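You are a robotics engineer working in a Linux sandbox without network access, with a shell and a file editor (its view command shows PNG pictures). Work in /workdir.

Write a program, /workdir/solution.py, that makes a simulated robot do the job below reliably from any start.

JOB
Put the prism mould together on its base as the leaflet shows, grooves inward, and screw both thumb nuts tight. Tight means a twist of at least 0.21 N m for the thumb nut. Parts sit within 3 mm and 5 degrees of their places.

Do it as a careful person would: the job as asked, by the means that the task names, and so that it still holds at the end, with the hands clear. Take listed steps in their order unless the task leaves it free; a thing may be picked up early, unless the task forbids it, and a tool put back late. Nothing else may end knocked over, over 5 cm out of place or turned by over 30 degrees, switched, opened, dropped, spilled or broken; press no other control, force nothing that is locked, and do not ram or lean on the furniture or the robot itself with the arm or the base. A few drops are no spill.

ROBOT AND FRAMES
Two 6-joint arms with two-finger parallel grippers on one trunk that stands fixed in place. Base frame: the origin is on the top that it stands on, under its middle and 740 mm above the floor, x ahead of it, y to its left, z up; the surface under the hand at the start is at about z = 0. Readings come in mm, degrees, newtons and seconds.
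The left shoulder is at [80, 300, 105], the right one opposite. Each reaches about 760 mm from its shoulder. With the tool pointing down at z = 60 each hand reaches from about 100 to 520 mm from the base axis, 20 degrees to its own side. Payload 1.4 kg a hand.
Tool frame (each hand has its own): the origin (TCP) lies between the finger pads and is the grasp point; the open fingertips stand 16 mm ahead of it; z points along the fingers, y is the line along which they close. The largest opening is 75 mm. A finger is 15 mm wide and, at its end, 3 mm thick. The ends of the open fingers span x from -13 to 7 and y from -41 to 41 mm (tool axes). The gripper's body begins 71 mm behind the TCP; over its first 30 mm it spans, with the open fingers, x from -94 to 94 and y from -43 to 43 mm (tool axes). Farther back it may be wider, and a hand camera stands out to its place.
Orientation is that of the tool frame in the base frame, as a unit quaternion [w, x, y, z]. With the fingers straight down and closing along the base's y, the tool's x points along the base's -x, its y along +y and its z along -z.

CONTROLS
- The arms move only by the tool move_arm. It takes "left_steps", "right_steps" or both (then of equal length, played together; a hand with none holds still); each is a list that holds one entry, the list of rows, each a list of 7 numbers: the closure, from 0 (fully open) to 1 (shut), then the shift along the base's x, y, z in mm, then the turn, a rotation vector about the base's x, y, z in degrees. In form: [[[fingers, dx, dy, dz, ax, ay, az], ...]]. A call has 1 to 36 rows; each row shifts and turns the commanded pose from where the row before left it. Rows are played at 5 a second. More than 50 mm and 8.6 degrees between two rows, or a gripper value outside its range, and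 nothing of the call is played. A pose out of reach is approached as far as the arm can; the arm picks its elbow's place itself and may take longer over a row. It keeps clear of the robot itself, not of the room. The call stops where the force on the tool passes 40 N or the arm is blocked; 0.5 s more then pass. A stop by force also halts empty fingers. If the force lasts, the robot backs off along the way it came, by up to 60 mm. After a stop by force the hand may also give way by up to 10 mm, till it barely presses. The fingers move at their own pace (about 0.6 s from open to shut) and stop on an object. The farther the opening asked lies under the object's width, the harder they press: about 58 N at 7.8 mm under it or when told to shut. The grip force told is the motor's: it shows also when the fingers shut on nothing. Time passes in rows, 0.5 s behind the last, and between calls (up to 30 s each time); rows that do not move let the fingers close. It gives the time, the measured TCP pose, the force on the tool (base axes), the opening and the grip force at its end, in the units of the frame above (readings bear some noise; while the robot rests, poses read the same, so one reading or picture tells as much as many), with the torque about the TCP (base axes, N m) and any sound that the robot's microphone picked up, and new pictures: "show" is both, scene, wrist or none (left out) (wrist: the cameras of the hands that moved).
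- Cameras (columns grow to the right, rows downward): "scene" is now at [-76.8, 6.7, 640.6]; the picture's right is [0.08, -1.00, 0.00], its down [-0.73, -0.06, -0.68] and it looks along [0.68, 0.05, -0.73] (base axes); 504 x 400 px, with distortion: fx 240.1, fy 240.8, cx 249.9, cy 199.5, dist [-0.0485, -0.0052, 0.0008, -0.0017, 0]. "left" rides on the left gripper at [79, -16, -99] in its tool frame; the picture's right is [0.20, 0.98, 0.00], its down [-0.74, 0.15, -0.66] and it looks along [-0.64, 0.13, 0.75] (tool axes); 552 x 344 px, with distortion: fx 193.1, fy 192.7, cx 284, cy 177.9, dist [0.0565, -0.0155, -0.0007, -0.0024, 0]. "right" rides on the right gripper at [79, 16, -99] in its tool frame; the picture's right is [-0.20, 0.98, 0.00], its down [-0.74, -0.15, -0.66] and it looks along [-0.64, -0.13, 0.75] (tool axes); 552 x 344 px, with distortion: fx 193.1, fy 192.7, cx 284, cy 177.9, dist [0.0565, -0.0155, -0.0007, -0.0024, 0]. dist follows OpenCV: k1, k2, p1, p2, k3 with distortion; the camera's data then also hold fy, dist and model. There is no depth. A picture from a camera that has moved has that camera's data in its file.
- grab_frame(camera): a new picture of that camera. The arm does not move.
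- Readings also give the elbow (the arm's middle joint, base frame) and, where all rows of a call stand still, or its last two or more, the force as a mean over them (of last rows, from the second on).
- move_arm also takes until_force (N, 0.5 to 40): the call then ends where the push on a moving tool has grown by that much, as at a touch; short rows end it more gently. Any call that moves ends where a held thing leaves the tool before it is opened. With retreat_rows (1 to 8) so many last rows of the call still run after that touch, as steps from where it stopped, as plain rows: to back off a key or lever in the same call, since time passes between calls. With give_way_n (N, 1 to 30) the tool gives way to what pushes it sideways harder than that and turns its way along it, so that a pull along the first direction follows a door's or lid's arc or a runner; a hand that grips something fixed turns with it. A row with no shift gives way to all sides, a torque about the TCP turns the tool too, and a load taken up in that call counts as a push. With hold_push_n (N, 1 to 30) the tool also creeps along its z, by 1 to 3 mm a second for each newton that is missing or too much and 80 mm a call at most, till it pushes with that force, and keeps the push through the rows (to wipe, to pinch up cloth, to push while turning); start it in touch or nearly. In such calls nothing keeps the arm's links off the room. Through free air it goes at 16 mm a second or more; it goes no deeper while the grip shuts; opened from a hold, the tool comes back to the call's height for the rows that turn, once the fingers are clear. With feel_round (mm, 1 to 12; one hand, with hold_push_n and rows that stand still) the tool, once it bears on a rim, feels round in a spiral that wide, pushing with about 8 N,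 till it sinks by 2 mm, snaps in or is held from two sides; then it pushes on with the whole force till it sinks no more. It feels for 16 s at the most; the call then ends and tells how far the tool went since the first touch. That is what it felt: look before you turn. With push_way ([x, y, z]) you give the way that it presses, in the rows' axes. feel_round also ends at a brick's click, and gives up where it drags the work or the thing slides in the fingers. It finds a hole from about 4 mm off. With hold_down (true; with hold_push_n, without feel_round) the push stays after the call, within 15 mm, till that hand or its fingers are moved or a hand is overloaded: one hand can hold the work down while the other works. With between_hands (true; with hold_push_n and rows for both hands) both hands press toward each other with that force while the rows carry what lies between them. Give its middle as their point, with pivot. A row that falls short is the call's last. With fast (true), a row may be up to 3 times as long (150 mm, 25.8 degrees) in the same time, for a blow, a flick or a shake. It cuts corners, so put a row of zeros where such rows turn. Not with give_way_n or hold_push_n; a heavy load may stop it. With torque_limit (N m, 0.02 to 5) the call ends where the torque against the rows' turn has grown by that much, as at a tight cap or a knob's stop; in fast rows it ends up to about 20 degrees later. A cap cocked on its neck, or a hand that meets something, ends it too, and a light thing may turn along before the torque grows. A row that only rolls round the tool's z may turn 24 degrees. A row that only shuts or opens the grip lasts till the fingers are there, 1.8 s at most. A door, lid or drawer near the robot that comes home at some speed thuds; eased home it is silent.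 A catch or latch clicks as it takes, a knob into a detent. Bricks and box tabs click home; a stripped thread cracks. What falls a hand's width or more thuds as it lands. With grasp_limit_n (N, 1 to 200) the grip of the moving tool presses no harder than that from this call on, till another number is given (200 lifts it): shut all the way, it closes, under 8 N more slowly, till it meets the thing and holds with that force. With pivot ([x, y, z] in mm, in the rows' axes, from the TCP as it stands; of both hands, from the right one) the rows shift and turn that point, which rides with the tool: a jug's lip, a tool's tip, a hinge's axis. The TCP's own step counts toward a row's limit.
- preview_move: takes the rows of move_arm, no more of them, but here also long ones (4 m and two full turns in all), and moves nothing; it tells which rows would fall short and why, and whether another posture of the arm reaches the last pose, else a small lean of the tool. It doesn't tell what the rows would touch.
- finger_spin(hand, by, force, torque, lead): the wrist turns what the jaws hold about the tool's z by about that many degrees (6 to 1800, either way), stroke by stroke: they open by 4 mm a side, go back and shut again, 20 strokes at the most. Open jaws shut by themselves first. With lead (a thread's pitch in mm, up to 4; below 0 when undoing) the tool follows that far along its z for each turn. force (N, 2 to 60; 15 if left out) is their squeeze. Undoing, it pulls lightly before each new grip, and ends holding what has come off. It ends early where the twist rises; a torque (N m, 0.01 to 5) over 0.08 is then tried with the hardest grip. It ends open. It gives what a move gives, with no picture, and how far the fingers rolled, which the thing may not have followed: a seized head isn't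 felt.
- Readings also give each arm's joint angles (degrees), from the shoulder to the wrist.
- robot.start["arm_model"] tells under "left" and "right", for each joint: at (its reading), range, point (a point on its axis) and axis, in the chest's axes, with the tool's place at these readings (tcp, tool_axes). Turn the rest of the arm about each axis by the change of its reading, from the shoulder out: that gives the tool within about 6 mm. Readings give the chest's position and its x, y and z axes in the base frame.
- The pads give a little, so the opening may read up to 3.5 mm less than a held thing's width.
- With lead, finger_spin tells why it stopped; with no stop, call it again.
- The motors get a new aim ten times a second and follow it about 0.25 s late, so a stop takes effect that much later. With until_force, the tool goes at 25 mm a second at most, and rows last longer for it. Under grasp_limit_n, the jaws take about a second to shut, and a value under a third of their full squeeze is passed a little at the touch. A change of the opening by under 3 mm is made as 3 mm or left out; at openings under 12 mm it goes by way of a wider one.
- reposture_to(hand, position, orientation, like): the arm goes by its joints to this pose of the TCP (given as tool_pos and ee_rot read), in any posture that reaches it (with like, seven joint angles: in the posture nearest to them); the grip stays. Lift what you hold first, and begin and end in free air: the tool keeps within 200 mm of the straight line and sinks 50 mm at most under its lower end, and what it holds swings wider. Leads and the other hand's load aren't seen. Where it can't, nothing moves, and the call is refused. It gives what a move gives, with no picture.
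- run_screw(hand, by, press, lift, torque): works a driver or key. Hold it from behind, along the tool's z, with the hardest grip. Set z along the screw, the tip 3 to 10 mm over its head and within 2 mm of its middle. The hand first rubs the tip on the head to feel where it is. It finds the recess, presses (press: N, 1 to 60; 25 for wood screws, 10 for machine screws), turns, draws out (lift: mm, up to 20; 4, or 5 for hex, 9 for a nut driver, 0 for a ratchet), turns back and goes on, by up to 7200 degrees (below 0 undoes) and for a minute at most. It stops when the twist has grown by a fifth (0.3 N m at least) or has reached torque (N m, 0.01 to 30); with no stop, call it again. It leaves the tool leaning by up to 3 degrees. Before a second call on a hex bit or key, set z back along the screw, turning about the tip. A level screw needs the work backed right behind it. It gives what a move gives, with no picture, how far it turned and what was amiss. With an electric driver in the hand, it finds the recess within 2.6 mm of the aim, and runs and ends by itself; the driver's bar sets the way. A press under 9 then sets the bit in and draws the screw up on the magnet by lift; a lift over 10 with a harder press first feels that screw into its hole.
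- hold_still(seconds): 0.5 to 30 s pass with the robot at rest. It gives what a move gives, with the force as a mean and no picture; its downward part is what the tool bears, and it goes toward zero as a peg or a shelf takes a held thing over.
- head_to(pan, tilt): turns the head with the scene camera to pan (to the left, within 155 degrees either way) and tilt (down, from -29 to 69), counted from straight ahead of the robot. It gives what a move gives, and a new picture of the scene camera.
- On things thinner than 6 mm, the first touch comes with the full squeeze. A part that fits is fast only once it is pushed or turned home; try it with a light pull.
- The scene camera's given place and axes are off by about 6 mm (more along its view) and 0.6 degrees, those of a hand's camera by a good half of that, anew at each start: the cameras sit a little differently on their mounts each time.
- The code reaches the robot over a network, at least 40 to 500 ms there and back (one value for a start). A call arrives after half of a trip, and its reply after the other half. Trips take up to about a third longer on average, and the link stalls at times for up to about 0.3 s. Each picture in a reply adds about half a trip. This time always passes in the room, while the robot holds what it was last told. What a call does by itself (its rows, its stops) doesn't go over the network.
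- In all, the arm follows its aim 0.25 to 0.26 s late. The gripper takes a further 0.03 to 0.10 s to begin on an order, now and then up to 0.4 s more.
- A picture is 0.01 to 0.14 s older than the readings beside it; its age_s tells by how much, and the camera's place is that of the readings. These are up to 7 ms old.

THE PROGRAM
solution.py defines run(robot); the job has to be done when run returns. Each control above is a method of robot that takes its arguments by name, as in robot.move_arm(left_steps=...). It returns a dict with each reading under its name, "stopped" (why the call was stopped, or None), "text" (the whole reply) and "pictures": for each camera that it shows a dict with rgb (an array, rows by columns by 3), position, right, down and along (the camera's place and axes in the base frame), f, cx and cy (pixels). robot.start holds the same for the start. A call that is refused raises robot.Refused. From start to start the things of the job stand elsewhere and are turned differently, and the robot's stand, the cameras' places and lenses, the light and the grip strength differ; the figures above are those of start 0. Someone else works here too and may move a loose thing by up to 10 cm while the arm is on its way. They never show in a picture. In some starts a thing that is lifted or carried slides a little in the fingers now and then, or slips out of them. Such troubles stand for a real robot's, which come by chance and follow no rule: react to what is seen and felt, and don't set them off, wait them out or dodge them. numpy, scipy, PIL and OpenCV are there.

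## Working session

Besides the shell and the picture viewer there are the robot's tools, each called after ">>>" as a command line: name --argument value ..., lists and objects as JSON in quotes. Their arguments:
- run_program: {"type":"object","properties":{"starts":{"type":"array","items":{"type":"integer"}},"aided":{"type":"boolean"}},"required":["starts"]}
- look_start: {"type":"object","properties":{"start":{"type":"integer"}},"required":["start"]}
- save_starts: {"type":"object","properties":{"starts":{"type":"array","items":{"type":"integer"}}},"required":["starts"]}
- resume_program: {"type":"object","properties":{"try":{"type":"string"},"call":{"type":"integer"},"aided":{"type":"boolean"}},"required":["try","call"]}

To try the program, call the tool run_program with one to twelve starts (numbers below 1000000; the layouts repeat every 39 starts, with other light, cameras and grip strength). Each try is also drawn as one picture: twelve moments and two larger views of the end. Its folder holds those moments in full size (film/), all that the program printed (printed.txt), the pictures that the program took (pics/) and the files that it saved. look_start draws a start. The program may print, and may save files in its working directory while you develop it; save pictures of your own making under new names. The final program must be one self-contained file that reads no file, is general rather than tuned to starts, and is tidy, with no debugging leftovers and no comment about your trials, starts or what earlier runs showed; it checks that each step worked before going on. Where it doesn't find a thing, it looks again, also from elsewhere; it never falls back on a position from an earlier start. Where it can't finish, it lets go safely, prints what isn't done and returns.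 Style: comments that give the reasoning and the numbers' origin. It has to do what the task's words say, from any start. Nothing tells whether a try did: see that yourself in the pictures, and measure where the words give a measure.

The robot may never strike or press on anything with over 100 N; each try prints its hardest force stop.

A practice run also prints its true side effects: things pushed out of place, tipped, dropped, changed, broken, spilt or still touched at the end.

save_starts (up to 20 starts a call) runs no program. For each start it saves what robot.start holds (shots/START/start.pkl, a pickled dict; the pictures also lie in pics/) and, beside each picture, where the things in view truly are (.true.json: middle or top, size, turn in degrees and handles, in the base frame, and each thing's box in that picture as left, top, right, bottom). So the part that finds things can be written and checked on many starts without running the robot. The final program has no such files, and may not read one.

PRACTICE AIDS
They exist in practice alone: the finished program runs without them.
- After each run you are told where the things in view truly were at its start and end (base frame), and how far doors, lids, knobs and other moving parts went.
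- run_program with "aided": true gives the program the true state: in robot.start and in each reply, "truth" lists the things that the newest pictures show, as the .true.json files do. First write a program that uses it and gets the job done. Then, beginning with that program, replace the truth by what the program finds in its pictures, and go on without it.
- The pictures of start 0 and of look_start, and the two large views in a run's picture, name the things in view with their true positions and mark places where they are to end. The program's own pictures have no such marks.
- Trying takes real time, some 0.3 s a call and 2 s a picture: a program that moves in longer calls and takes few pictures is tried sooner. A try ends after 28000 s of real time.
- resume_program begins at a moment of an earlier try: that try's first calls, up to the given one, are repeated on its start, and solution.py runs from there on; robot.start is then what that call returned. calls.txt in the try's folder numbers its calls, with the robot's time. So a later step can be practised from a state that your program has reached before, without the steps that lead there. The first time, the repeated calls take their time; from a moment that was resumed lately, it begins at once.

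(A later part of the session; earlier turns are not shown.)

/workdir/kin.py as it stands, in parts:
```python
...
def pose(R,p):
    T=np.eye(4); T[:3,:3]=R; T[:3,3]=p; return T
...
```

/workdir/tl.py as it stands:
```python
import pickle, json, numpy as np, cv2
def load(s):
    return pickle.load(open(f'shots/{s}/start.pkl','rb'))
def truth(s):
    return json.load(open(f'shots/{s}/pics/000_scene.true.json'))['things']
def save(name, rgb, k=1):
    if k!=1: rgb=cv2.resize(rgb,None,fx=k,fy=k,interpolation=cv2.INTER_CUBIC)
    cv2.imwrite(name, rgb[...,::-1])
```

```bash
cd /workdir; cut -c1-170 runs/005_start0/printed.txt | head -100 | awk '{print}' | sed 's/ 74.9 //' ; python3 -c "
from tl import *
L=pickle.load(open('runs/005_start0/log.pkl','rb'))
ims=[]
for i,(tag,h,T,q,r) in enumerate(L):
    if h in r['pictures'] and tag in('base','tray'):
        im=r['pictures'][h]['rgb'].copy(); cv2.putText(im,str(i),(260,335),0,0.7,(255,255,0),2); ims.append(im)
print(len(ims))
for k in range(0,len(ims),12):
    g=ims[k:k+12]; g+= [np.zeros_like(ims[0])]*(12-len(g))
    save(f'v/g{k//12}.png', np.vstack([np.hstack(g[i*3:i*3+3]) for i in range(4)]))
"
```

```text
 left [330 280 140] err [ 5.5 -0.5 -0.4] dq [-0.44  0.82 -0.9  -0.22 -0.9  -0.74] [2.2, 0.4, 1.8] 1.4 
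UNREACH base [330, 60, 140] [37.38 28.74 65.   86.26 90.   37.38]
base left [330  44 110] err [-2.5  0.4  2.2] dq [-0.08 -1.11  1.18 -0.76 -0.9  -0.78] [-2.9, 4.2, -1.7] 4.1 
base left [300  70  70] err [-1.8 -1.5 -3.6] dq [ 0.01  1.44 -0.89  0.86 -0.8  -0.29] [2.2, -1.8, 0.2] 5.5 
base left [300  70  50] err [-0.8  2.1  0.1] dq [ 0.23 -1.09  1.33 -0.92  1.11  0.65] [-2.0, 2.0, -0.8] 6.7 
base left [300  70  70] err [-1.6  0.2  2.6] dq [-0.49 -1.1   0.93 -0.51 -1.17  0.86] [-3.1, 2.9, -1.7] 8.9 
base left [320  50  70] err [-0.7 -0.7 -6. ] dq [-0.29  1.68 -0.92  0.74 -0.6   1.01] [2.8, -2.5, 1.1] 10.5 
base left [320  50  70] err [-2.4 -3.4 -6. ] dq [ 0.48  1.71 -0.87  0.57 -0.6  -0.92] [2.5, -2.9, 0.3] 12.7 
base left [320  50  70] err [-1.9 -2.8 -5. ] dq [ 0.3   1.75 -1.12  0.88 -0.6  -1.  ] [3.2, -2.8, 0.5] 15.3 
base left [320  60  70] err [-2.7 -3.3 -3.4] dq [ 0.41  1.26 -0.84  0.59 -0.61 -0.99] [3.1, -2.3, 0.7] 17.1 
base left [370  70  70] err [-7.1 -1.5  3.1] dq [ 0.37 -1.41  1.41  0.03 -0.83  0.92] [-4.5, 2.3, -0.9] 19.2 
base left [400  70  55] err [-7.   3.3  3.2] dq [ 0.33 -1.44  1.52  0.54  0.77  1.13] [-3.3, 2.6, -0.9] 21.0 
 left [300  70  70] err [ 7.2  0.9 -4.8] dq [-0.29  1.34 -0.79 -0.44  1.1  -0.79] [3.4, -2.6, 0.0] 22.8 
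base left [220 100  70] err [-0.9 -1.1  0.9] dq [-0.41  0.97 -1.04  0.97 -1.28 -0.84] [1.8, -1.9, 1.1] 24.4 
base left [220 128  45] err [-2.6  0.2  0.9] dq [-0.31  0.53 -0.89  1.47 -1.26 -0.4 ] [0.7, -0.9, 0.9] 25.8 
base left [250 100  70] err [-1.4  2.2 -1.7] dq [ 0.5  -0.93  1.31 -0.77  1.2   0.8 ] [-2.8, 2.5, -0.9] 27.6 
base left [270 100  70] err [ 2.8 -1.  -1.9] dq [ 0.34  0.92 -0.75 -0.06  0.8  -0.85] [1.6, -2.9, 1.0] 29.8 
base left [250  70  70] err [0.2 4.1 0.1] dq [-0.29 -0.83  1.01 -0.28  0.6   0.91] [-1.3, 3.1, -0.6] 32.0 
h0 left [320.  50.  70.] err [-2.1  0.6  2.1] dq [ 0.38 -1.09  1.11 -0.52  0.7   0.68] [-4.1, 1.7, -1.2] 33.4 
hy0 left [321.5  50.   70. ] err [-3.4  0.8  2.1] dq [ 0.52 -1.16  1.21 -0.35  0.7   0.62] [-3.4, 2.3, -2.1] 34.1 
hy0 left [323.  50.  70.] err [-2.9  1.2  2.8] dq [ 0.45 -1.13  1.02 -0.19  0.7   0.56] [-3.8, 2.2, -0.6] 34.9 
hy0 left [324.5  50.   70. ] err [-3.5  1.2  2.3] dq [ 0.49 -1.2   1.23 -0.22  0.7   0.59] [-3.1, 2.2, -1.6] 35.7 
hy0 left [326.  50.  70.] err [-3.   0.3  2.3] dq [ 0.53 -1.07  0.94 -0.26  0.7   0.73] [-3.8, 2.5, -0.8] 36.5 
hy0 left [327.5  50.   70. ] err [-2.7  0.7  2.6] dq [ 0.46 -1.05  0.95 -0.2   0.7   0.66] [-3.5, 3.1, -1.2] 37.2 
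hy0 left [329.  50.  70.] err [-3.5  0.9  2.9] dq [ 0.5  -1.32  1.17 -0.24  0.7   0.7 ] [-3.0, 2.3, -1.9] 38.0 
hy0 left [327.5  50.   70. ] err [-1.9  0.7  2.9] dq [ 0.36 -0.95  0.75 -0.1   0.7   0.56] [-2.9, 1.4, -1.0] 38.8 
hy0 left [326.  50.  70.] err [-0.4  0.6  3. ] dq [ 0.23 -0.67  0.34  0.04  0.7   0.43] [-2.2, 1.0, 0.4] 39.6 
hy0 left [324.5  50.   70. ] err [1.1 0.4 3.2] dq [ 0.09 -0.4  -0.17  0.18  0.7   0.29] [-0.3, 0.2, -0.1] 40.3 
hy0 left [323.  50.  70.] err [2.4 0.3 3. ] dq [ 0.05 -0.13 -0.58  0.31  0.7   0.16] [0.1, 0.3, -0.4] 41.1 
hy0 left [321.5  50.   70. ] err [ 3.7 -0.1  3.1] dq [ 0.02  0.14 -0.99  0.45  0.7   0.02] [1.5, -1.6, 0.6] 41.9 
hy0 left [320.  50.  70.] err [3.3 0.5 1.7] dq [-0.02  0.41 -0.99  0.58  0.7  -0.02] [1.8, -2.7, 1.0] 42.6 
hy0 left [318.5  50.   70. ] err [4.  0.5 1.4] dq [-0.16  0.68 -1.29  0.71  0.7  -0.16] [2.1, -1.8, 0.9] 43.4 
hy0 left [317.  50.  70.] err [ 3.1  2.1 -1.1] dq [-0.2   0.95 -1.08  0.84  0.7  -0.3 ] [1.1, -2.0, 0.8] 44.2 
hy0 left [315.5  50.   70. ] err [ 3.4  2.8 -2.5] dq [-0.34  1.11 -1.07  0.87  0.6  -0.44] [1.7, -2.7, 0.3] 44.9 
hy0 left [314.  50.  70.] err [ 3.8  3.8 -3.6] dq [-0.48  1.38 -1.16  0.99  0.6  -0.48] [2.8, -1.9, 0.5] 45.7 
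hy0 left [312.5  50.   70. ] err [ 2.9  4.1 -5.5] dq [-0.42  1.64 -0.95  0.92  0.6  -0.62] [3.5, -2.5, 0.1] 46.6 
hy0 left [311.  50.  70.] err [ 3.4  3.4 -6.3] dq [-0.37  1.9  -1.23  0.94  0.6  -0.57] [3.3, -2.8, 0.5] 47.4 
hy0 left [312.5  50.   70. ] err [ 1.9  3.5 -6.3] dq [-0.32  1.64 -0.75  0.82  0.6  -0.42] [2.5, -1.8, 0.4] 48.2 
hy0 left [314.  50.  70.] err [ 0.3  3.8 -6.4] dq [-0.18  1.38 -0.36  0.69  0.6  -0.38] [1.9, -1.5, -0.6] 49.0 
hy0 left [315.5  50.   70. ] err [-1.1  4.  -6.3] dq [-0.04  1.11  0.03  0.57  0.6  -0.24] [1.3, 0.2, -0.6] 49.7 
hy0 left [317.  50.  70.] err [-2.   4.7 -6.5] dq [ 0.    0.85  0.52  0.44  0.6  -0.1 ] [0.0, -0.5, -0.9] 50.5 
hy0 left [318.5  50.   70. ] err [-3.2  5.  -6.6] dq [0.04 0.58 0.91 0.31 0.6  0.04] [-1.1, 1.0, 0.4] 51.3 
hy0 left [320.  50.  70.] err [-3.5  4.1 -5.3] dq [0.08 0.31 1.01 0.18 0.6  0.18] [-1.4, 2.1, -0.2] 52.0 
hy1 left [320.   51.5  70. ] err [-3.2  2.7 -5.2] dq [0.25 0.53 0.58 0.29 0.6  0.25] [-2.6, 0.6, -1.2] 52.8 
hy1 left [320.  53.  70.] err [-2.9  1.4 -5.2] dq [0.32 0.75 0.26 0.39 0.6  0.42] [-0.3, 0.2, -1.0] 53.6 
hy1 left [320.   54.5  70. ] err [-2.7 -0.1 -5. ] dq [ 0.49  0.97 -0.06  0.5   0.6   0.59] [0.3, -0.9, 0.0] 54.4 
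hy1 left [320.  56.  70.] err [-1.2  0.  -5. ] dq [ 0.36  1.08 -0.38  0.6   0.6   0.66] [0.2, -1.2, -0.3] 55.1 
hy1 left [320.   57.5  70. ] err [-0.8 -1.1 -4.9] dq [ 0.43  1.3  -0.7   0.7   0.6   0.63] [1.4, -1.9, 0.3] 55.9 
hy1 left [320.  59.  70.] err [ 0.  -1.4 -4.6] dq [ 0.41  1.51 -1.01  0.8   0.6   0.61] [1.7, -1.6, 0.7] 56.7 
hy1 left [320.   57.5  70. ] err [-0.1  0.1 -4.6] dq [ 0.23  1.3  -0.7   0.7   0.6   0.43] [1.2, -2.5, -0.1] 57.5 
hy1 left [320.  56.  70.] err [-0.4  1.5 -4.7] dq [ 0.16  1.08 -0.38  0.6   0.6   0.26] [1.0, -1.7, 0.6] 58.2 
hy1 left [320.   54.5  70. ] err [-0.5  2.7 -4.8] dq [-0.01  0.87 -0.06  0.5   0.6   0.09] [0.3, 0.0, -0.5] 59.0 
hy1 left [320.  53.  70.] err [-1.   3.7 -4.8] dq [-0.08  0.65  0.26  0.39  0.6   0.02] [0.0, -0.1, -0.1] 59.8 
hy1 left [320.   51.5  70. ] err [-1.5  5.  -4.8] dq [-0.15  0.43  0.58  0.29  0.6  -0.15] [-1.5, 0.1, -1.0] 60.5 
hy1 left [320.  50.  70.] err [-1.8  6.1 -4.8] dq [-0.22  0.21  0.91  0.18  0.6  -0.32] [-1.2, 0.7, -1.6] 61.3 
hy1 left [320.   48.5  70. ] err [-0.3  6.1 -3.4] dq [-0.39 -0.01  0.84  0.07  0.6  -0.49] [-2.3, 1.9, -0.4] 62.1 
hy1 left [320.  47.  70.] err [-0.4  7.1 -3.3] dq [-0.46 -0.23  1.08 -0.04  0.6  -0.56] [-2.5, 2.3, -0.8] 62.9 
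hy1 left [320.   45.5  70. ] err [ 0.5  6.4 -1.6] dq [-0.42 -0.45  1.01 -0.15  0.6  -0.62] [-2.4, 2.0, -1.4] 63.6 
hy1 left [320.  44.  70.] err [1.5 5.9 0.1] dq [-0.49 -0.58  0.85 -0.17  0.6  -0.69] [-3.6, 2.2, -1.5] 64.4 
hy1 left [320.   42.5  70. ] err [1.  5.7 1.1] dq [-0.45 -0.81  0.89 -0.18  0.6  -0.65] [-2.9, 2.0, -1.3] 65.2 
hy1 left [320.  41.  70.] err [0.9 5.7 2.3] dq [-0.42 -1.03  1.04 -0.2   0.6  -0.62] [-3.6, 3.1, -2.3] 66.0 
hy1 left [320.   42.5  70. ] err [1.  4.1 2.4] dq [-0.25 -0.81  0.59 -0.08  0.6  -0.45] [-2.4, 1.7, -1.0] 66.8 
hy1 left [320.  44.  70.] err [1.2 2.7 2.6] dq [-0.19 -0.58  0.25  0.03  0.6  -0.39] [-0.6, 1.4, -0.8] 67.5 
hy1 left [320.   45.5  70. ] err [1.7 1.6 2.5] dq [-0.02 -0.35 -0.09  0.15  0.6  -0.22] [-1.3, 1.1, -0.3] 68.3 
hy1 left [320.  47.  70.] err [2.2 0.5 2.5] dq [ 0.04 -0.13 -0.42  0.26  0.6  -0.06] [-0.1, 0.4, 1.5] 69.1 
hy1 left [320.   48.5  70. ] err [ 2.5 -0.8  2.7] dq [ 0.11  0.09 -0.76  0.37  0.6   0.11] [0.9, -0.4, 0.8] 69.8 
hy1 left [320.  50.  70.] err [ 2.8 -2.   2.7] dq [ 0.18  0.31 -1.09  0.48  0.6   0.28] [1.6, -1.9, 0.8] 70.6 
hy2 left [320.   50.   71.5] err [ 2.7 -2.   1.3] dq [ 0.18  0.35 -0.8   0.16  0.6   0.28] [0.4, -0.7, 0.4] 71.4 
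hy2 left [320.  50.  73.] err [ 2.5 -1.8 -0.1] dq [ 0.18  0.29 -0.51 -0.07  0.6   0.28] [1.2, -1.3, 0.2] 72.2 
hy2 left [320.   50.   74.5] err [ 2.2 -1.  -1.8] dq [ 0.18  0.32 -0.22 -0.3   0.6   0.28] [0.7, -0.3, -0.3] 73.1 
hy2 left [320.  50.  76.] err [ 1.3 -0.5 -3. ] dq [ 0.18  0.35  0.07 -0.32  0.6   0.28] [-0.3, 0.5, -0.4] 73.9 
hy2 left [320.   50.   77.5] err [ 0.1  0.8 -4.2] dq [ 0.18  0.39  0.37 -0.25  0.6   0.18] [-0.9, 0.0, -1.6] 74.7 
hy2 left [320.  50.  79.] err [-0.8  1.5 -5.3] dq [ 0.18  0.41  0.67 -0.28  0.6   0.18] [-2.1, 0.0, -1.4] 75.5 
hy2 left [320.   50.   77.5] err [-0.9  1.6 -3.8] dq [0.18 0.39 0.37 0.05 0.6  0.18] [-0.2, 0.8, -0.4] 76.2 
hy2 left [320.  50.  76.] err [-0.7  1.5 -2.3] dq [0.18 0.35 0.07 0.38 0.6  0.18] [-1.2, 0.7, -0.5] 77.0 
hy2 left [320.   50.   74.5] err [-0.6  1.4 -0.8] dq [ 0.18  0.32 -0.22  0.6   0.6   0.18] [-0.4, 0.2, -0.5] 77.8 
hy2 left [320.  50.  73.] err [-0.3  1.1  0.6] dq [ 0.18  0.29 -0.61  0.83  0.6   0.28] [1.4, -0.7, 0.8] 78.6 
hy2 left [320.   50.   71.5] err [0.1 0.7 1.9] dq [ 0.18  0.25 -0.8   1.06  0.6   0.28] [1.4, -0.1, 0.8] 79.3 
hy2 left [320.  50.  70.] err [ 1.6 -0.4  3. ] dq [ 0.18  0.21 -1.09  0.88  0.6   0.28] [1.1, -1.8, 1.0] 80.1 
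hy2 left [320.   50.   68.5] err [ 1.5 -0.5  4.1] dq [ 0.18  0.27 -1.27  1.    0.6   0.28] [1.9, -1.8, 1.6] 80.9 
hy2 left [320.  50.  67.] err [ 1.4 -0.3  3.9] dq [ 0.18  0.23 -1.15  1.02  0.6   0.28] [1.0, -0.7, 1.3] 81.7 
hy2 left [320.   50.   65.5] err [ 1.3 -0.3  4.2] dq [ 0.18  0.19 -1.23  1.05  0.6   0.28] [2.0, -1.5, 1.6] 82.4 
hy2 left [320.  50.  64.] err [ 1.6 -0.7  4.3] dq [ 0.18  0.14 -1.21  0.97  0.6   0.28] [1.7, -1.8, 0.6] 83.3 
hy2 left [320.   50.   62.5] err [ 1.7 -0.8  4.4] dq [ 0.18  0.09 -1.18  0.99  0.6   0.28] [1.1, -0.9, 0.7] 84.0 
hy2 left [320.  50.  61.] err [ 2.  -0.8  5.1] dq [ 0.18  0.05 -1.25  1.01  0.6   0.28] [1.1, -1.7, 0.2] 84.8 
hy2 left [320.   50.   62.5] err [ 1.9 -0.9  3.6] dq [ 0.18  0.09 -0.98  0.69  0.6   0.28] [1.1, -1.1, 0.4] 85.6 
hy2 left [320.  50.  64.] err [ 1.8 -0.6  2.1] dq [ 0.18  0.14 -0.71  0.47  0.6   0.28] [1.0, 0.0, 0.3] 86.4 
hy2 left [320.   50.   65.5] err [ 1.6 -0.4  0.7] dq [ 0.08  0.19 -0.43  0.25  0.6   0.18] [1.0, -0.6, 0.9] 87.2 
hy2 left [320.  50.  67.] err [ 1.1 -0.4 -0.6] dq [ 0.18  0.23 -0.15 -0.08  0.6   0.28] [0.5, 0.3, -0.1] 88.0 
hy2 left [320.   50.   68.5] err [ 1.  -0.4 -2. ] dq [ 0.18  0.27  0.13 -0.4   0.6   0.28] [-0.6, 0.0, -1.5] 88.7 
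hy2 left [320.  50.  70.] err [ 0.   0.5 -3.3] dq [ 0.18  0.21  0.41 -0.32  0.6   0.28] [-1.4, 0.3, -0.2] 89.5 
UNREACH  [330, 60, 140] [37.38 28.74 65.   86.26 90.   37.38]
 left [330 300 140] err [-0.1 -4.4 -7.5] dq [-0.2   1.07  0.63 -0.5  -1.5   1.4 ] [-0.1, 0.9, -1.0] 92.5 
 right [ 330 -280  140] err [-0.3 -1.9 -0.6] dq [-0.55  0.62 -0.5   0.68 -0.6  -0.85] [2.4, -0.1, 1.5] 93.9 
UNREACH base [330, 0, 140] [43.68 41.31 44.68 94.02 90.   43.68]
UNREACH base [330, 30, 110] [46.41 46.55 42.58 90.88 90.   46.41]
base right [300  20  70] err [  1.3 -25.8   5.4] dq [-1.6  -1.8   1.78  2.81  2.3  -1.2 ] [-2.1, -8.9, 0.5] 97.2 
UNREACH base [300, 20, 70] [51.12 54.25 40.43 95.14 88.08 10.96]
base right [320  40  70] err [-1.5 -3.7  5.3] dq [-0.07 -1.03  0.73  0.49  0.5   1.13] [-3.6, -3.8, -1.8] 100.2 
base right [320  30  70] err [ 1.8  2.7 -8.3] dq [ 0.28  1.59 -0.77 -0.43  0.3  -1.52] [4.3, 3.7, 0.3] 104.0 
33
```

View /workdir/v/g0.png

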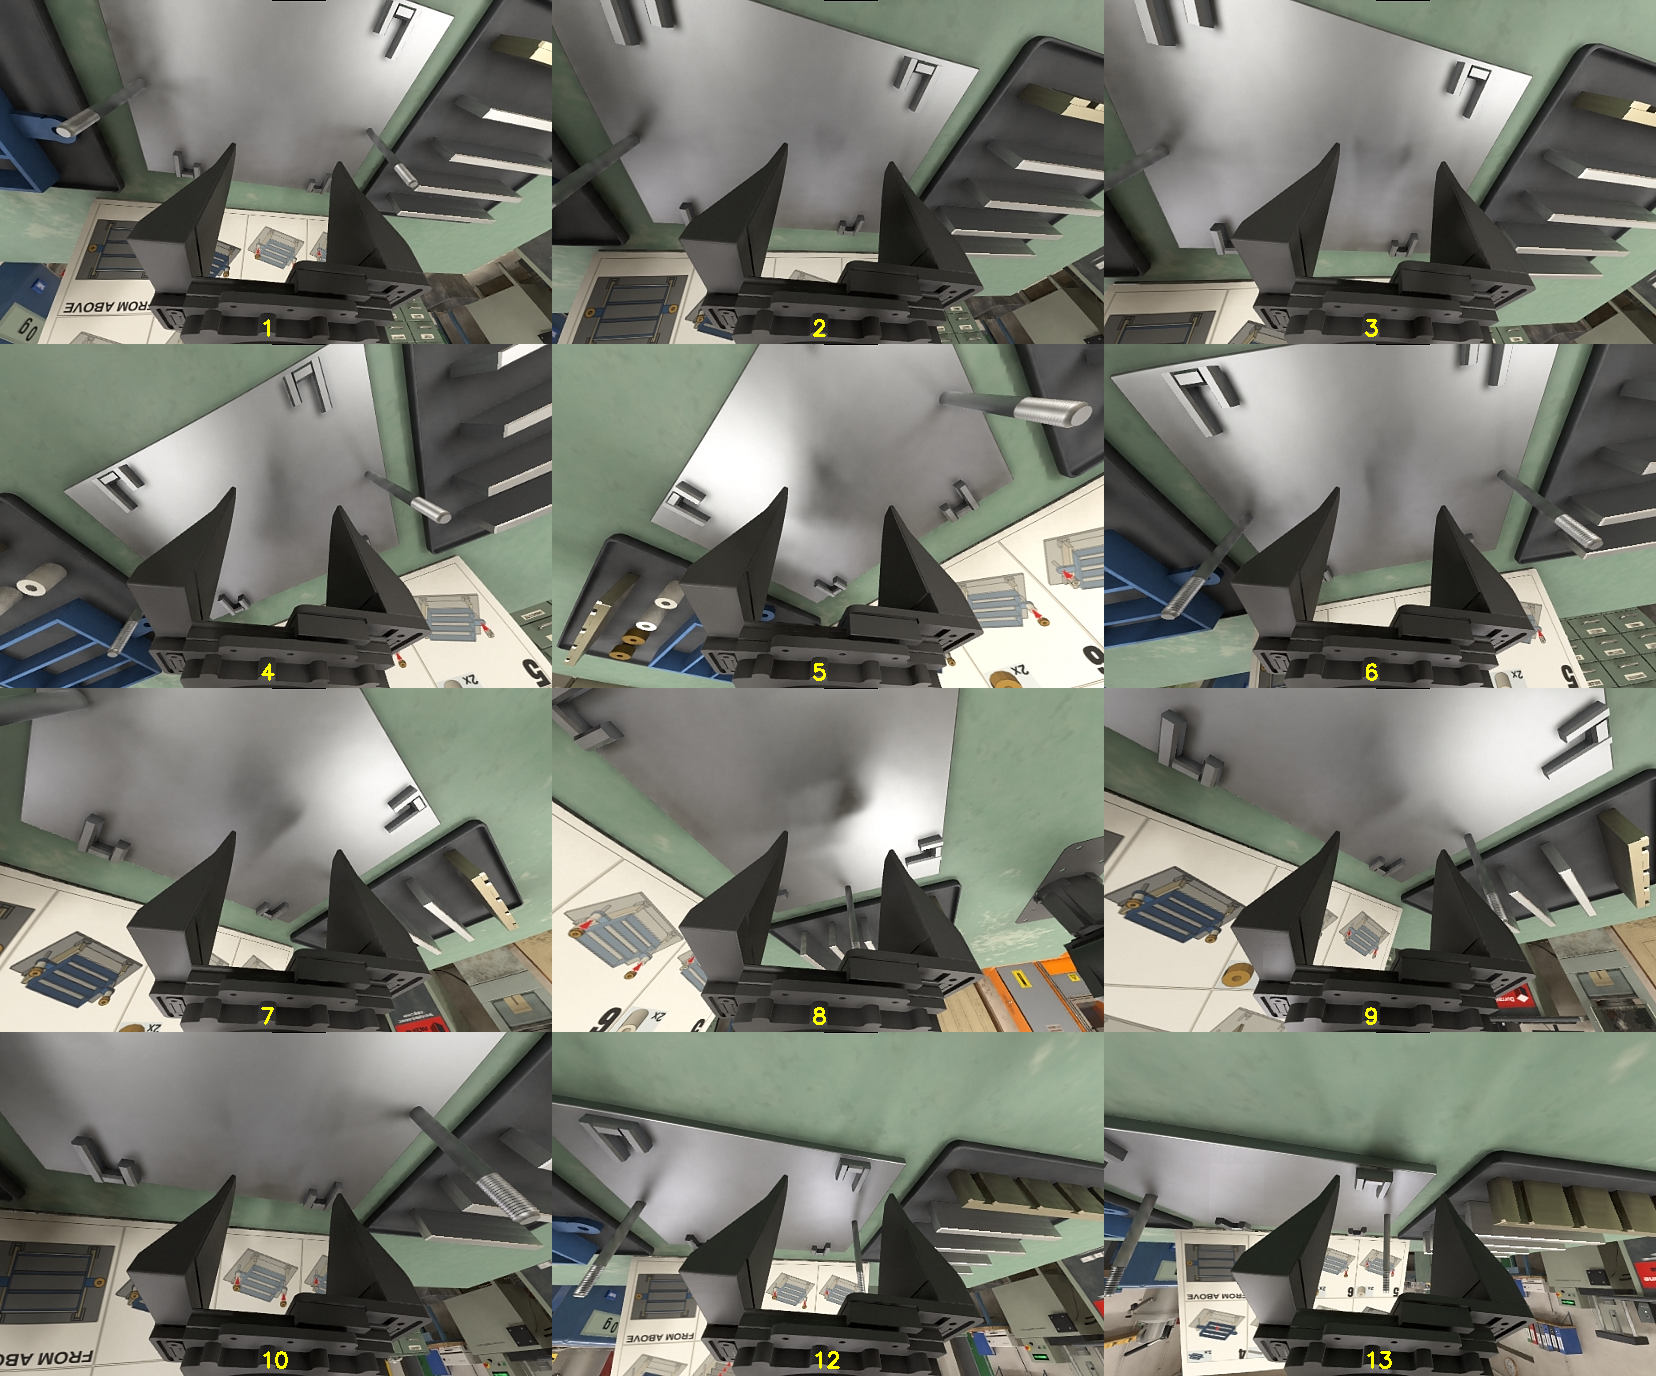

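```bash
cd /workdir; python3 -c "
from tl import *
L=pickle.load(open('runs/005_start0/log.pkl','rb'))
def crop(i,x,y,w=50):
    h=L[i][1]; im=L[i][4]['pictures'][h]['rgb']; im=cv2.copyMakeBorder(im,60,60,60,60,0)
    return cv2.resize(im[y-w+60:y+w+60,x-w+60:x+w+60],(500,500),interpolation=cv2.INTER_CUBIC)
c=[crop(2,365,85),crop(4,305,45),crop(6,100,55),crop(9,85,55),crop(10,105,130),crop(12,65,100),crop(5,495,65),crop(9,480,50),crop(13,270,150)]
save('v/a.png',np.vstack([np.hstack(c[i*3:i*3+3]) for i in range(3)]))
"
```

```text
(no output)
```

View /workdir/v/a.png

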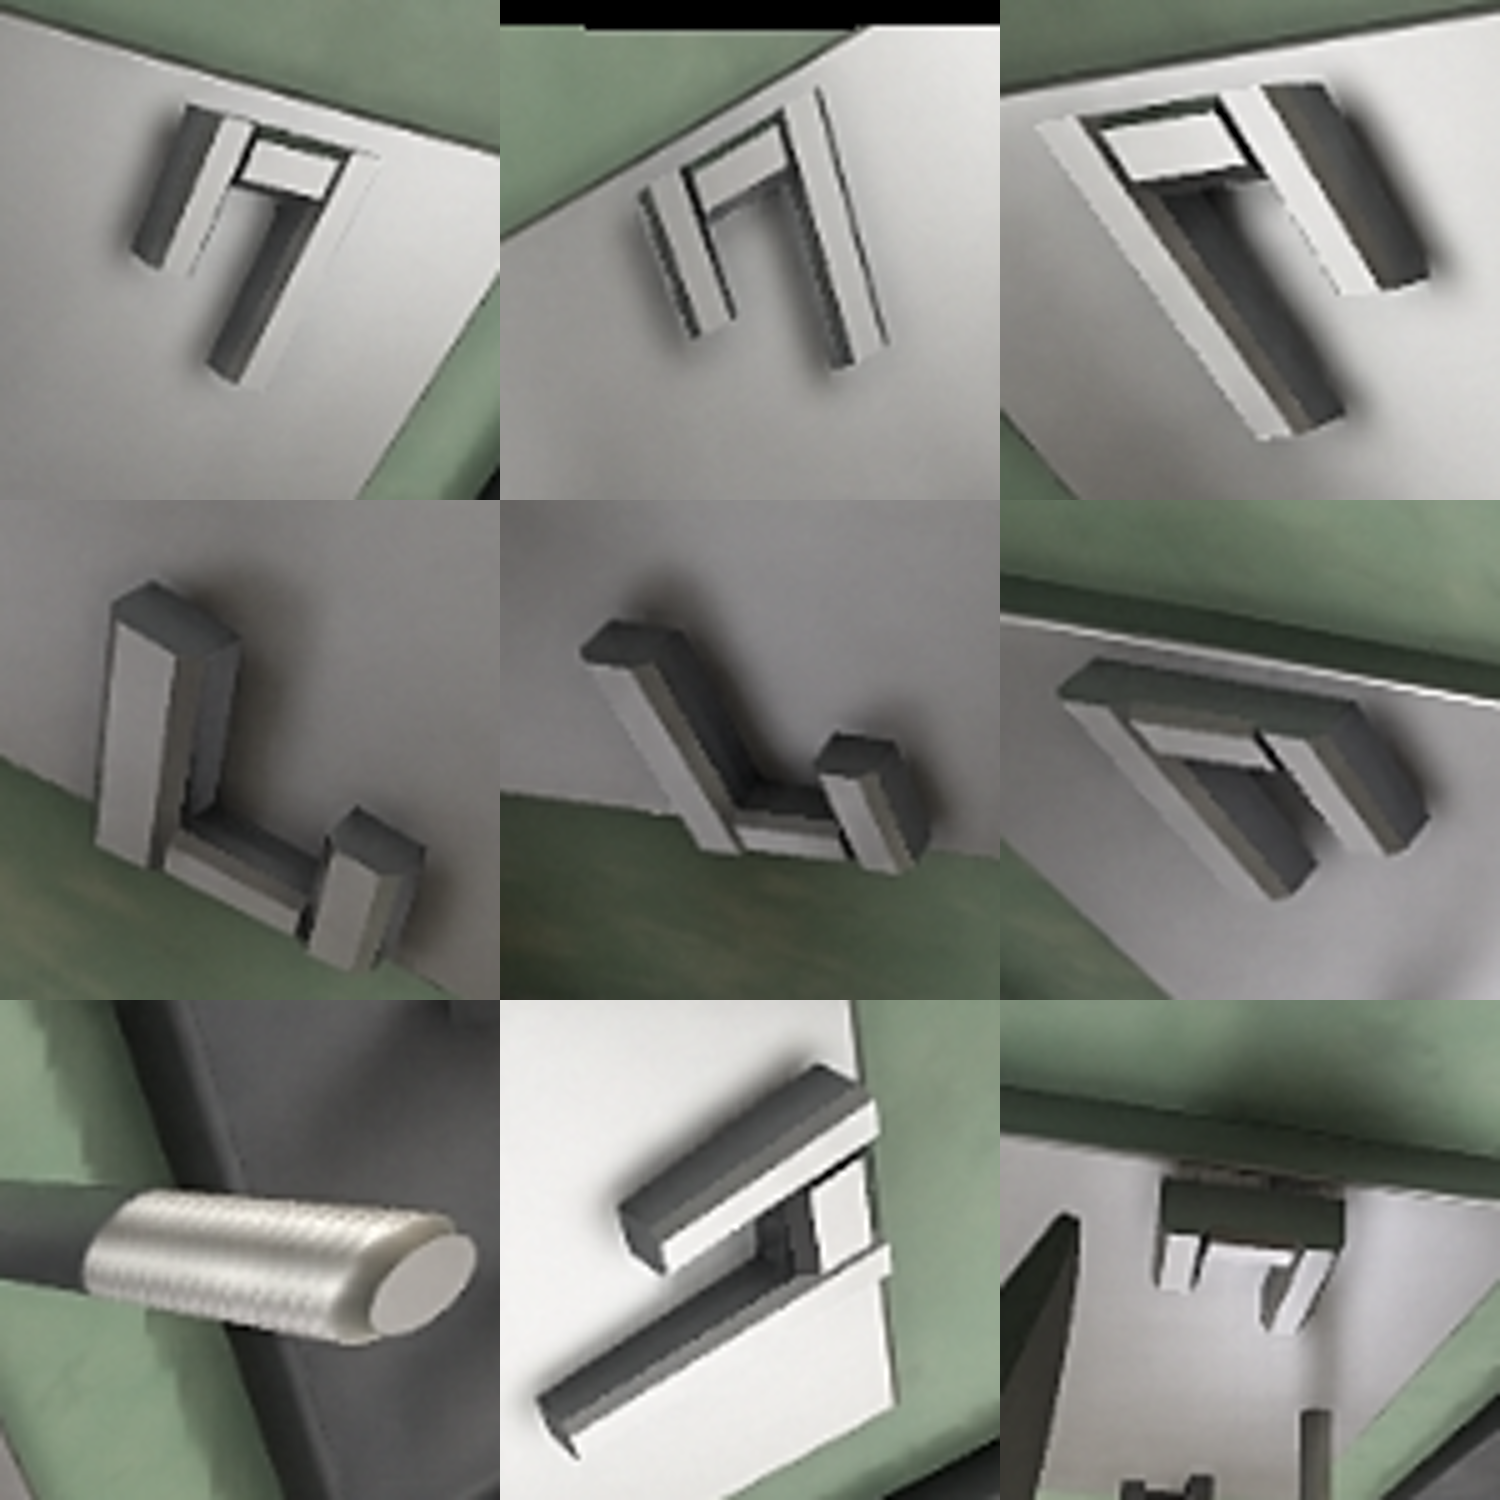

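View /workdir/v/g2.png

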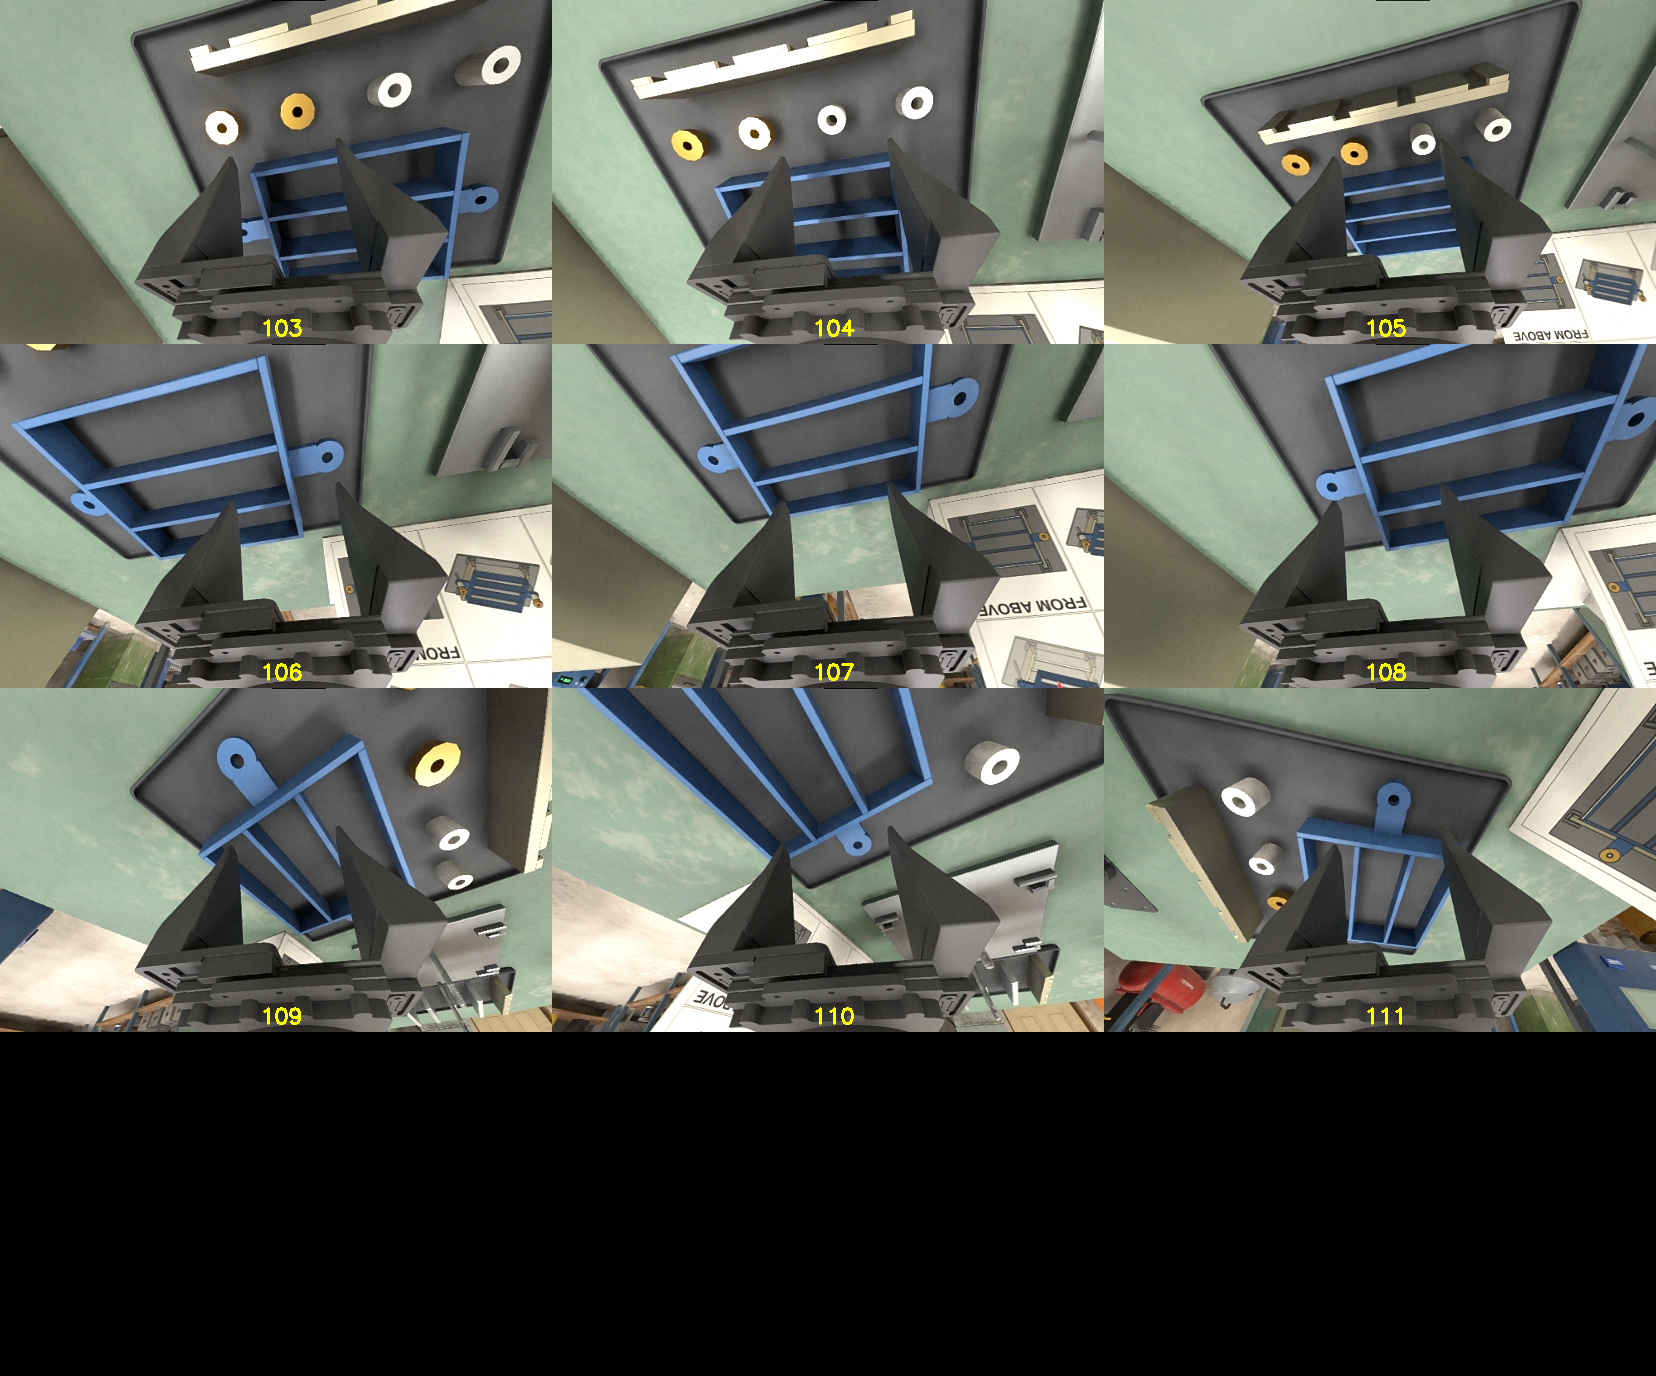

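```bash
cd /workdir; python3 -c "
from tl import *
L5=pickle.load(open('runs/005_start0/log.pkl','rb'))
L4=pickle.load(open('runs/004_start0/log.pkl','rb'))
def crop(L,i,x,y,w=42):
    h=L[i][1]; im=L[i][4]['pictures'][h]['rgb']; im=cv2.copyMakeBorder(im,60,60,60,60,0)
    return cv2.resize(im[y-w+60:y+w+60,x-w+60:x+w+60],(500,500),interpolation=cv2.INTER_CUBIC)
c=[crop(L4,26,225,45),crop(L4,27,425,80),crop(L4,3,190,130),crop(L4,11,255,55),crop(L4,13,245,70),crop(L5,13,430,165),crop(L5,109,240,85),crop(L5,109,437,75),crop(L5,110,440,75)]
save('v/a.png',np.vstack([np.hstack(c[i*3:i*3+3]) for i in range(3)]))
"
```

```text
(no output)
```

View /workdir/v/a.png

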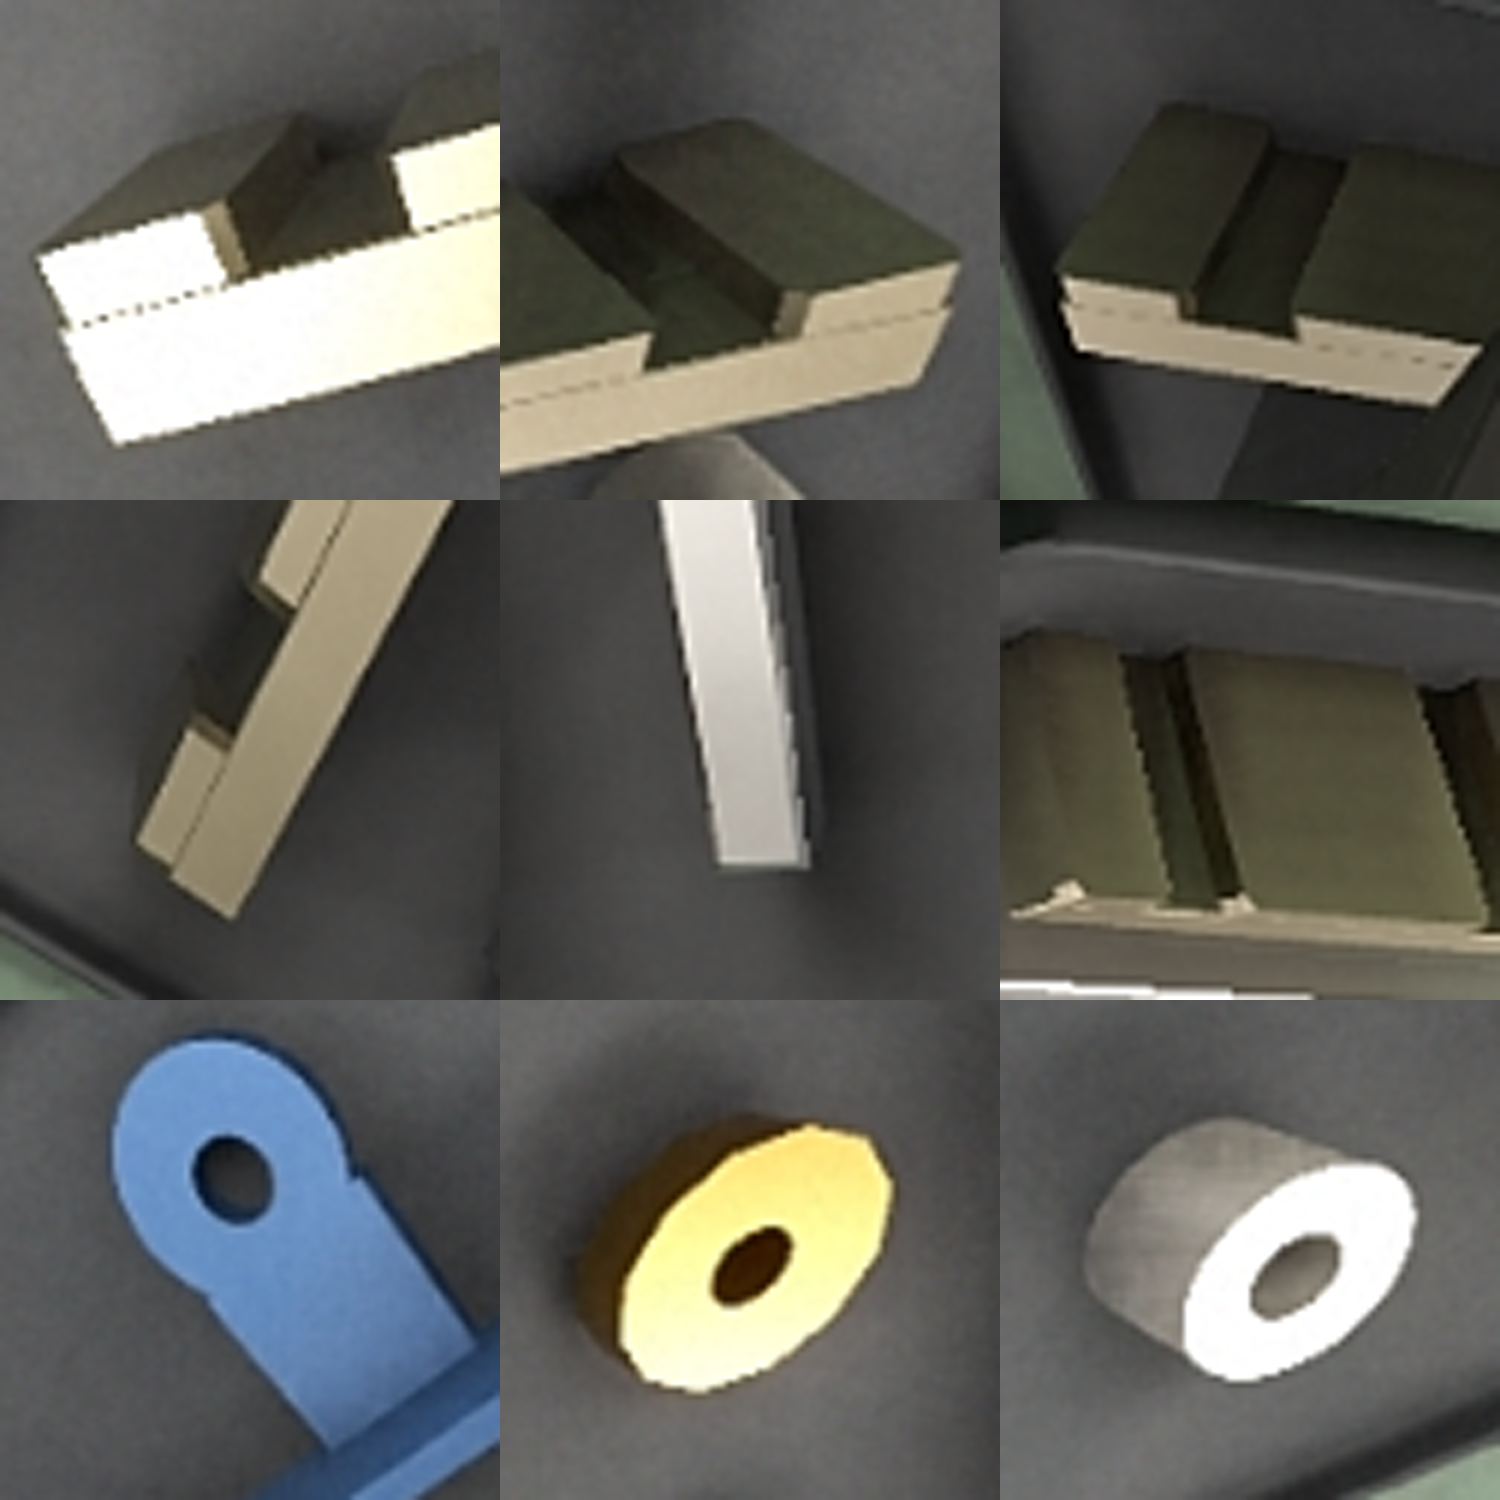

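```bash
cd /workdir; cat > ov.py <<'EOF'
from tl import *; from kin import *
def campose(c): return pose(Rot.from_matrix(np.c_[c['right'],c['down'],c['along']]).as_matrix(),c['position'])
def proj(c,P):
    x=P[...,0]/P[...,2]; y=P[...,1]/P[...,2]; k1,k2,p1,p2,k3=c['dist']; r=x*x+y*y
    g=1+r*(k1+r*(k2+r*k3))
    return np.stack([c['f']*(x*g+2*p1*x*y+p2*(r+2*x*x))+c['cx'],c['fy']*(y*g+p1*(r+2*y*y)+2*p2*x*y)+c['cy']],-1)
def ray(c,uv):
    K=np.array([[c['f'],0,c['cx']],[0,c['fy'],c['cy']],[0,0,1]])
    p=cv2.undistortPointsIter(np.array(uv,float).reshape(-1,1,2),K,np.array(c['dist']),None,None,(3,50,1e-8)).reshape(-1,2)
    return np.c_[p,np.ones(len(p))]
def xf(T,P): return P@T[:3,:3].T+T[:3,3]
EOF
python3 -c "
from ov import *
np.set_printoptions(precision=1,suppress=True,linewidth=200)
L=pickle.load(open('runs/005_start0/log.pkl','rb'))
L4=pickle.load(open('runs/004_start0/log.pkl','rb'))
B=pose(rot([0,0,np.radians(-1)]),[336,44,0])
out=[]
for r in [L[1][4],L[4][4],L[6][4],L[12][4],L4[7][4],L4[9][4]]:
    c=r['pictures']['left']; im=cv2.resize(c['rgb'],None,fx=1.5,fy=1.5); T=np.linalg.inv(campose(c))@B
    C=np.array([[-107.5,-135,6],[107.5,-135,6],[107.5,135,6],[-107.5,135,6.]])
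    segs=[(C[i],C[(i+1)%4]) for i in range(4)]+[(np.array([0,s*118,6.]),np.array([0,s*118,102.])) for s in (1,-1)]
    for a,b in segs:
        P=xf(T,a+np.linspace(0,1,50)[:,None]*(b-a)); P=P[(P[:,2]>10)&(np.hypot(P[:,0],P[:,1])<1.9*P[:,2])]
        for u in proj(c,P): cv2.circle(im,tuple(np.int32(u*1.5)),1,(255,0,0),-1)
    out.append(im)
save('v/a.png',np.vstack([np.hstack(out[i*2:i*2+2]) for i in range(3)]))
# gripper across starts
o=[]
for h in ('left','right'):
    ims=np.array([load(s)['pictures'][h]['rgb'] for s in range(39)]).astype(float)
    o.append(np.hstack([ims[i][120:344,110:460] for i in (0,1,2)]+[np.median(ims,0)[120:344,110:460]]))
save('v/b.png',np.clip(255*(np.vstack(o)/255)**.6,0,255).astype(np.uint8),1.3)
"
```

```text
(no output)
```

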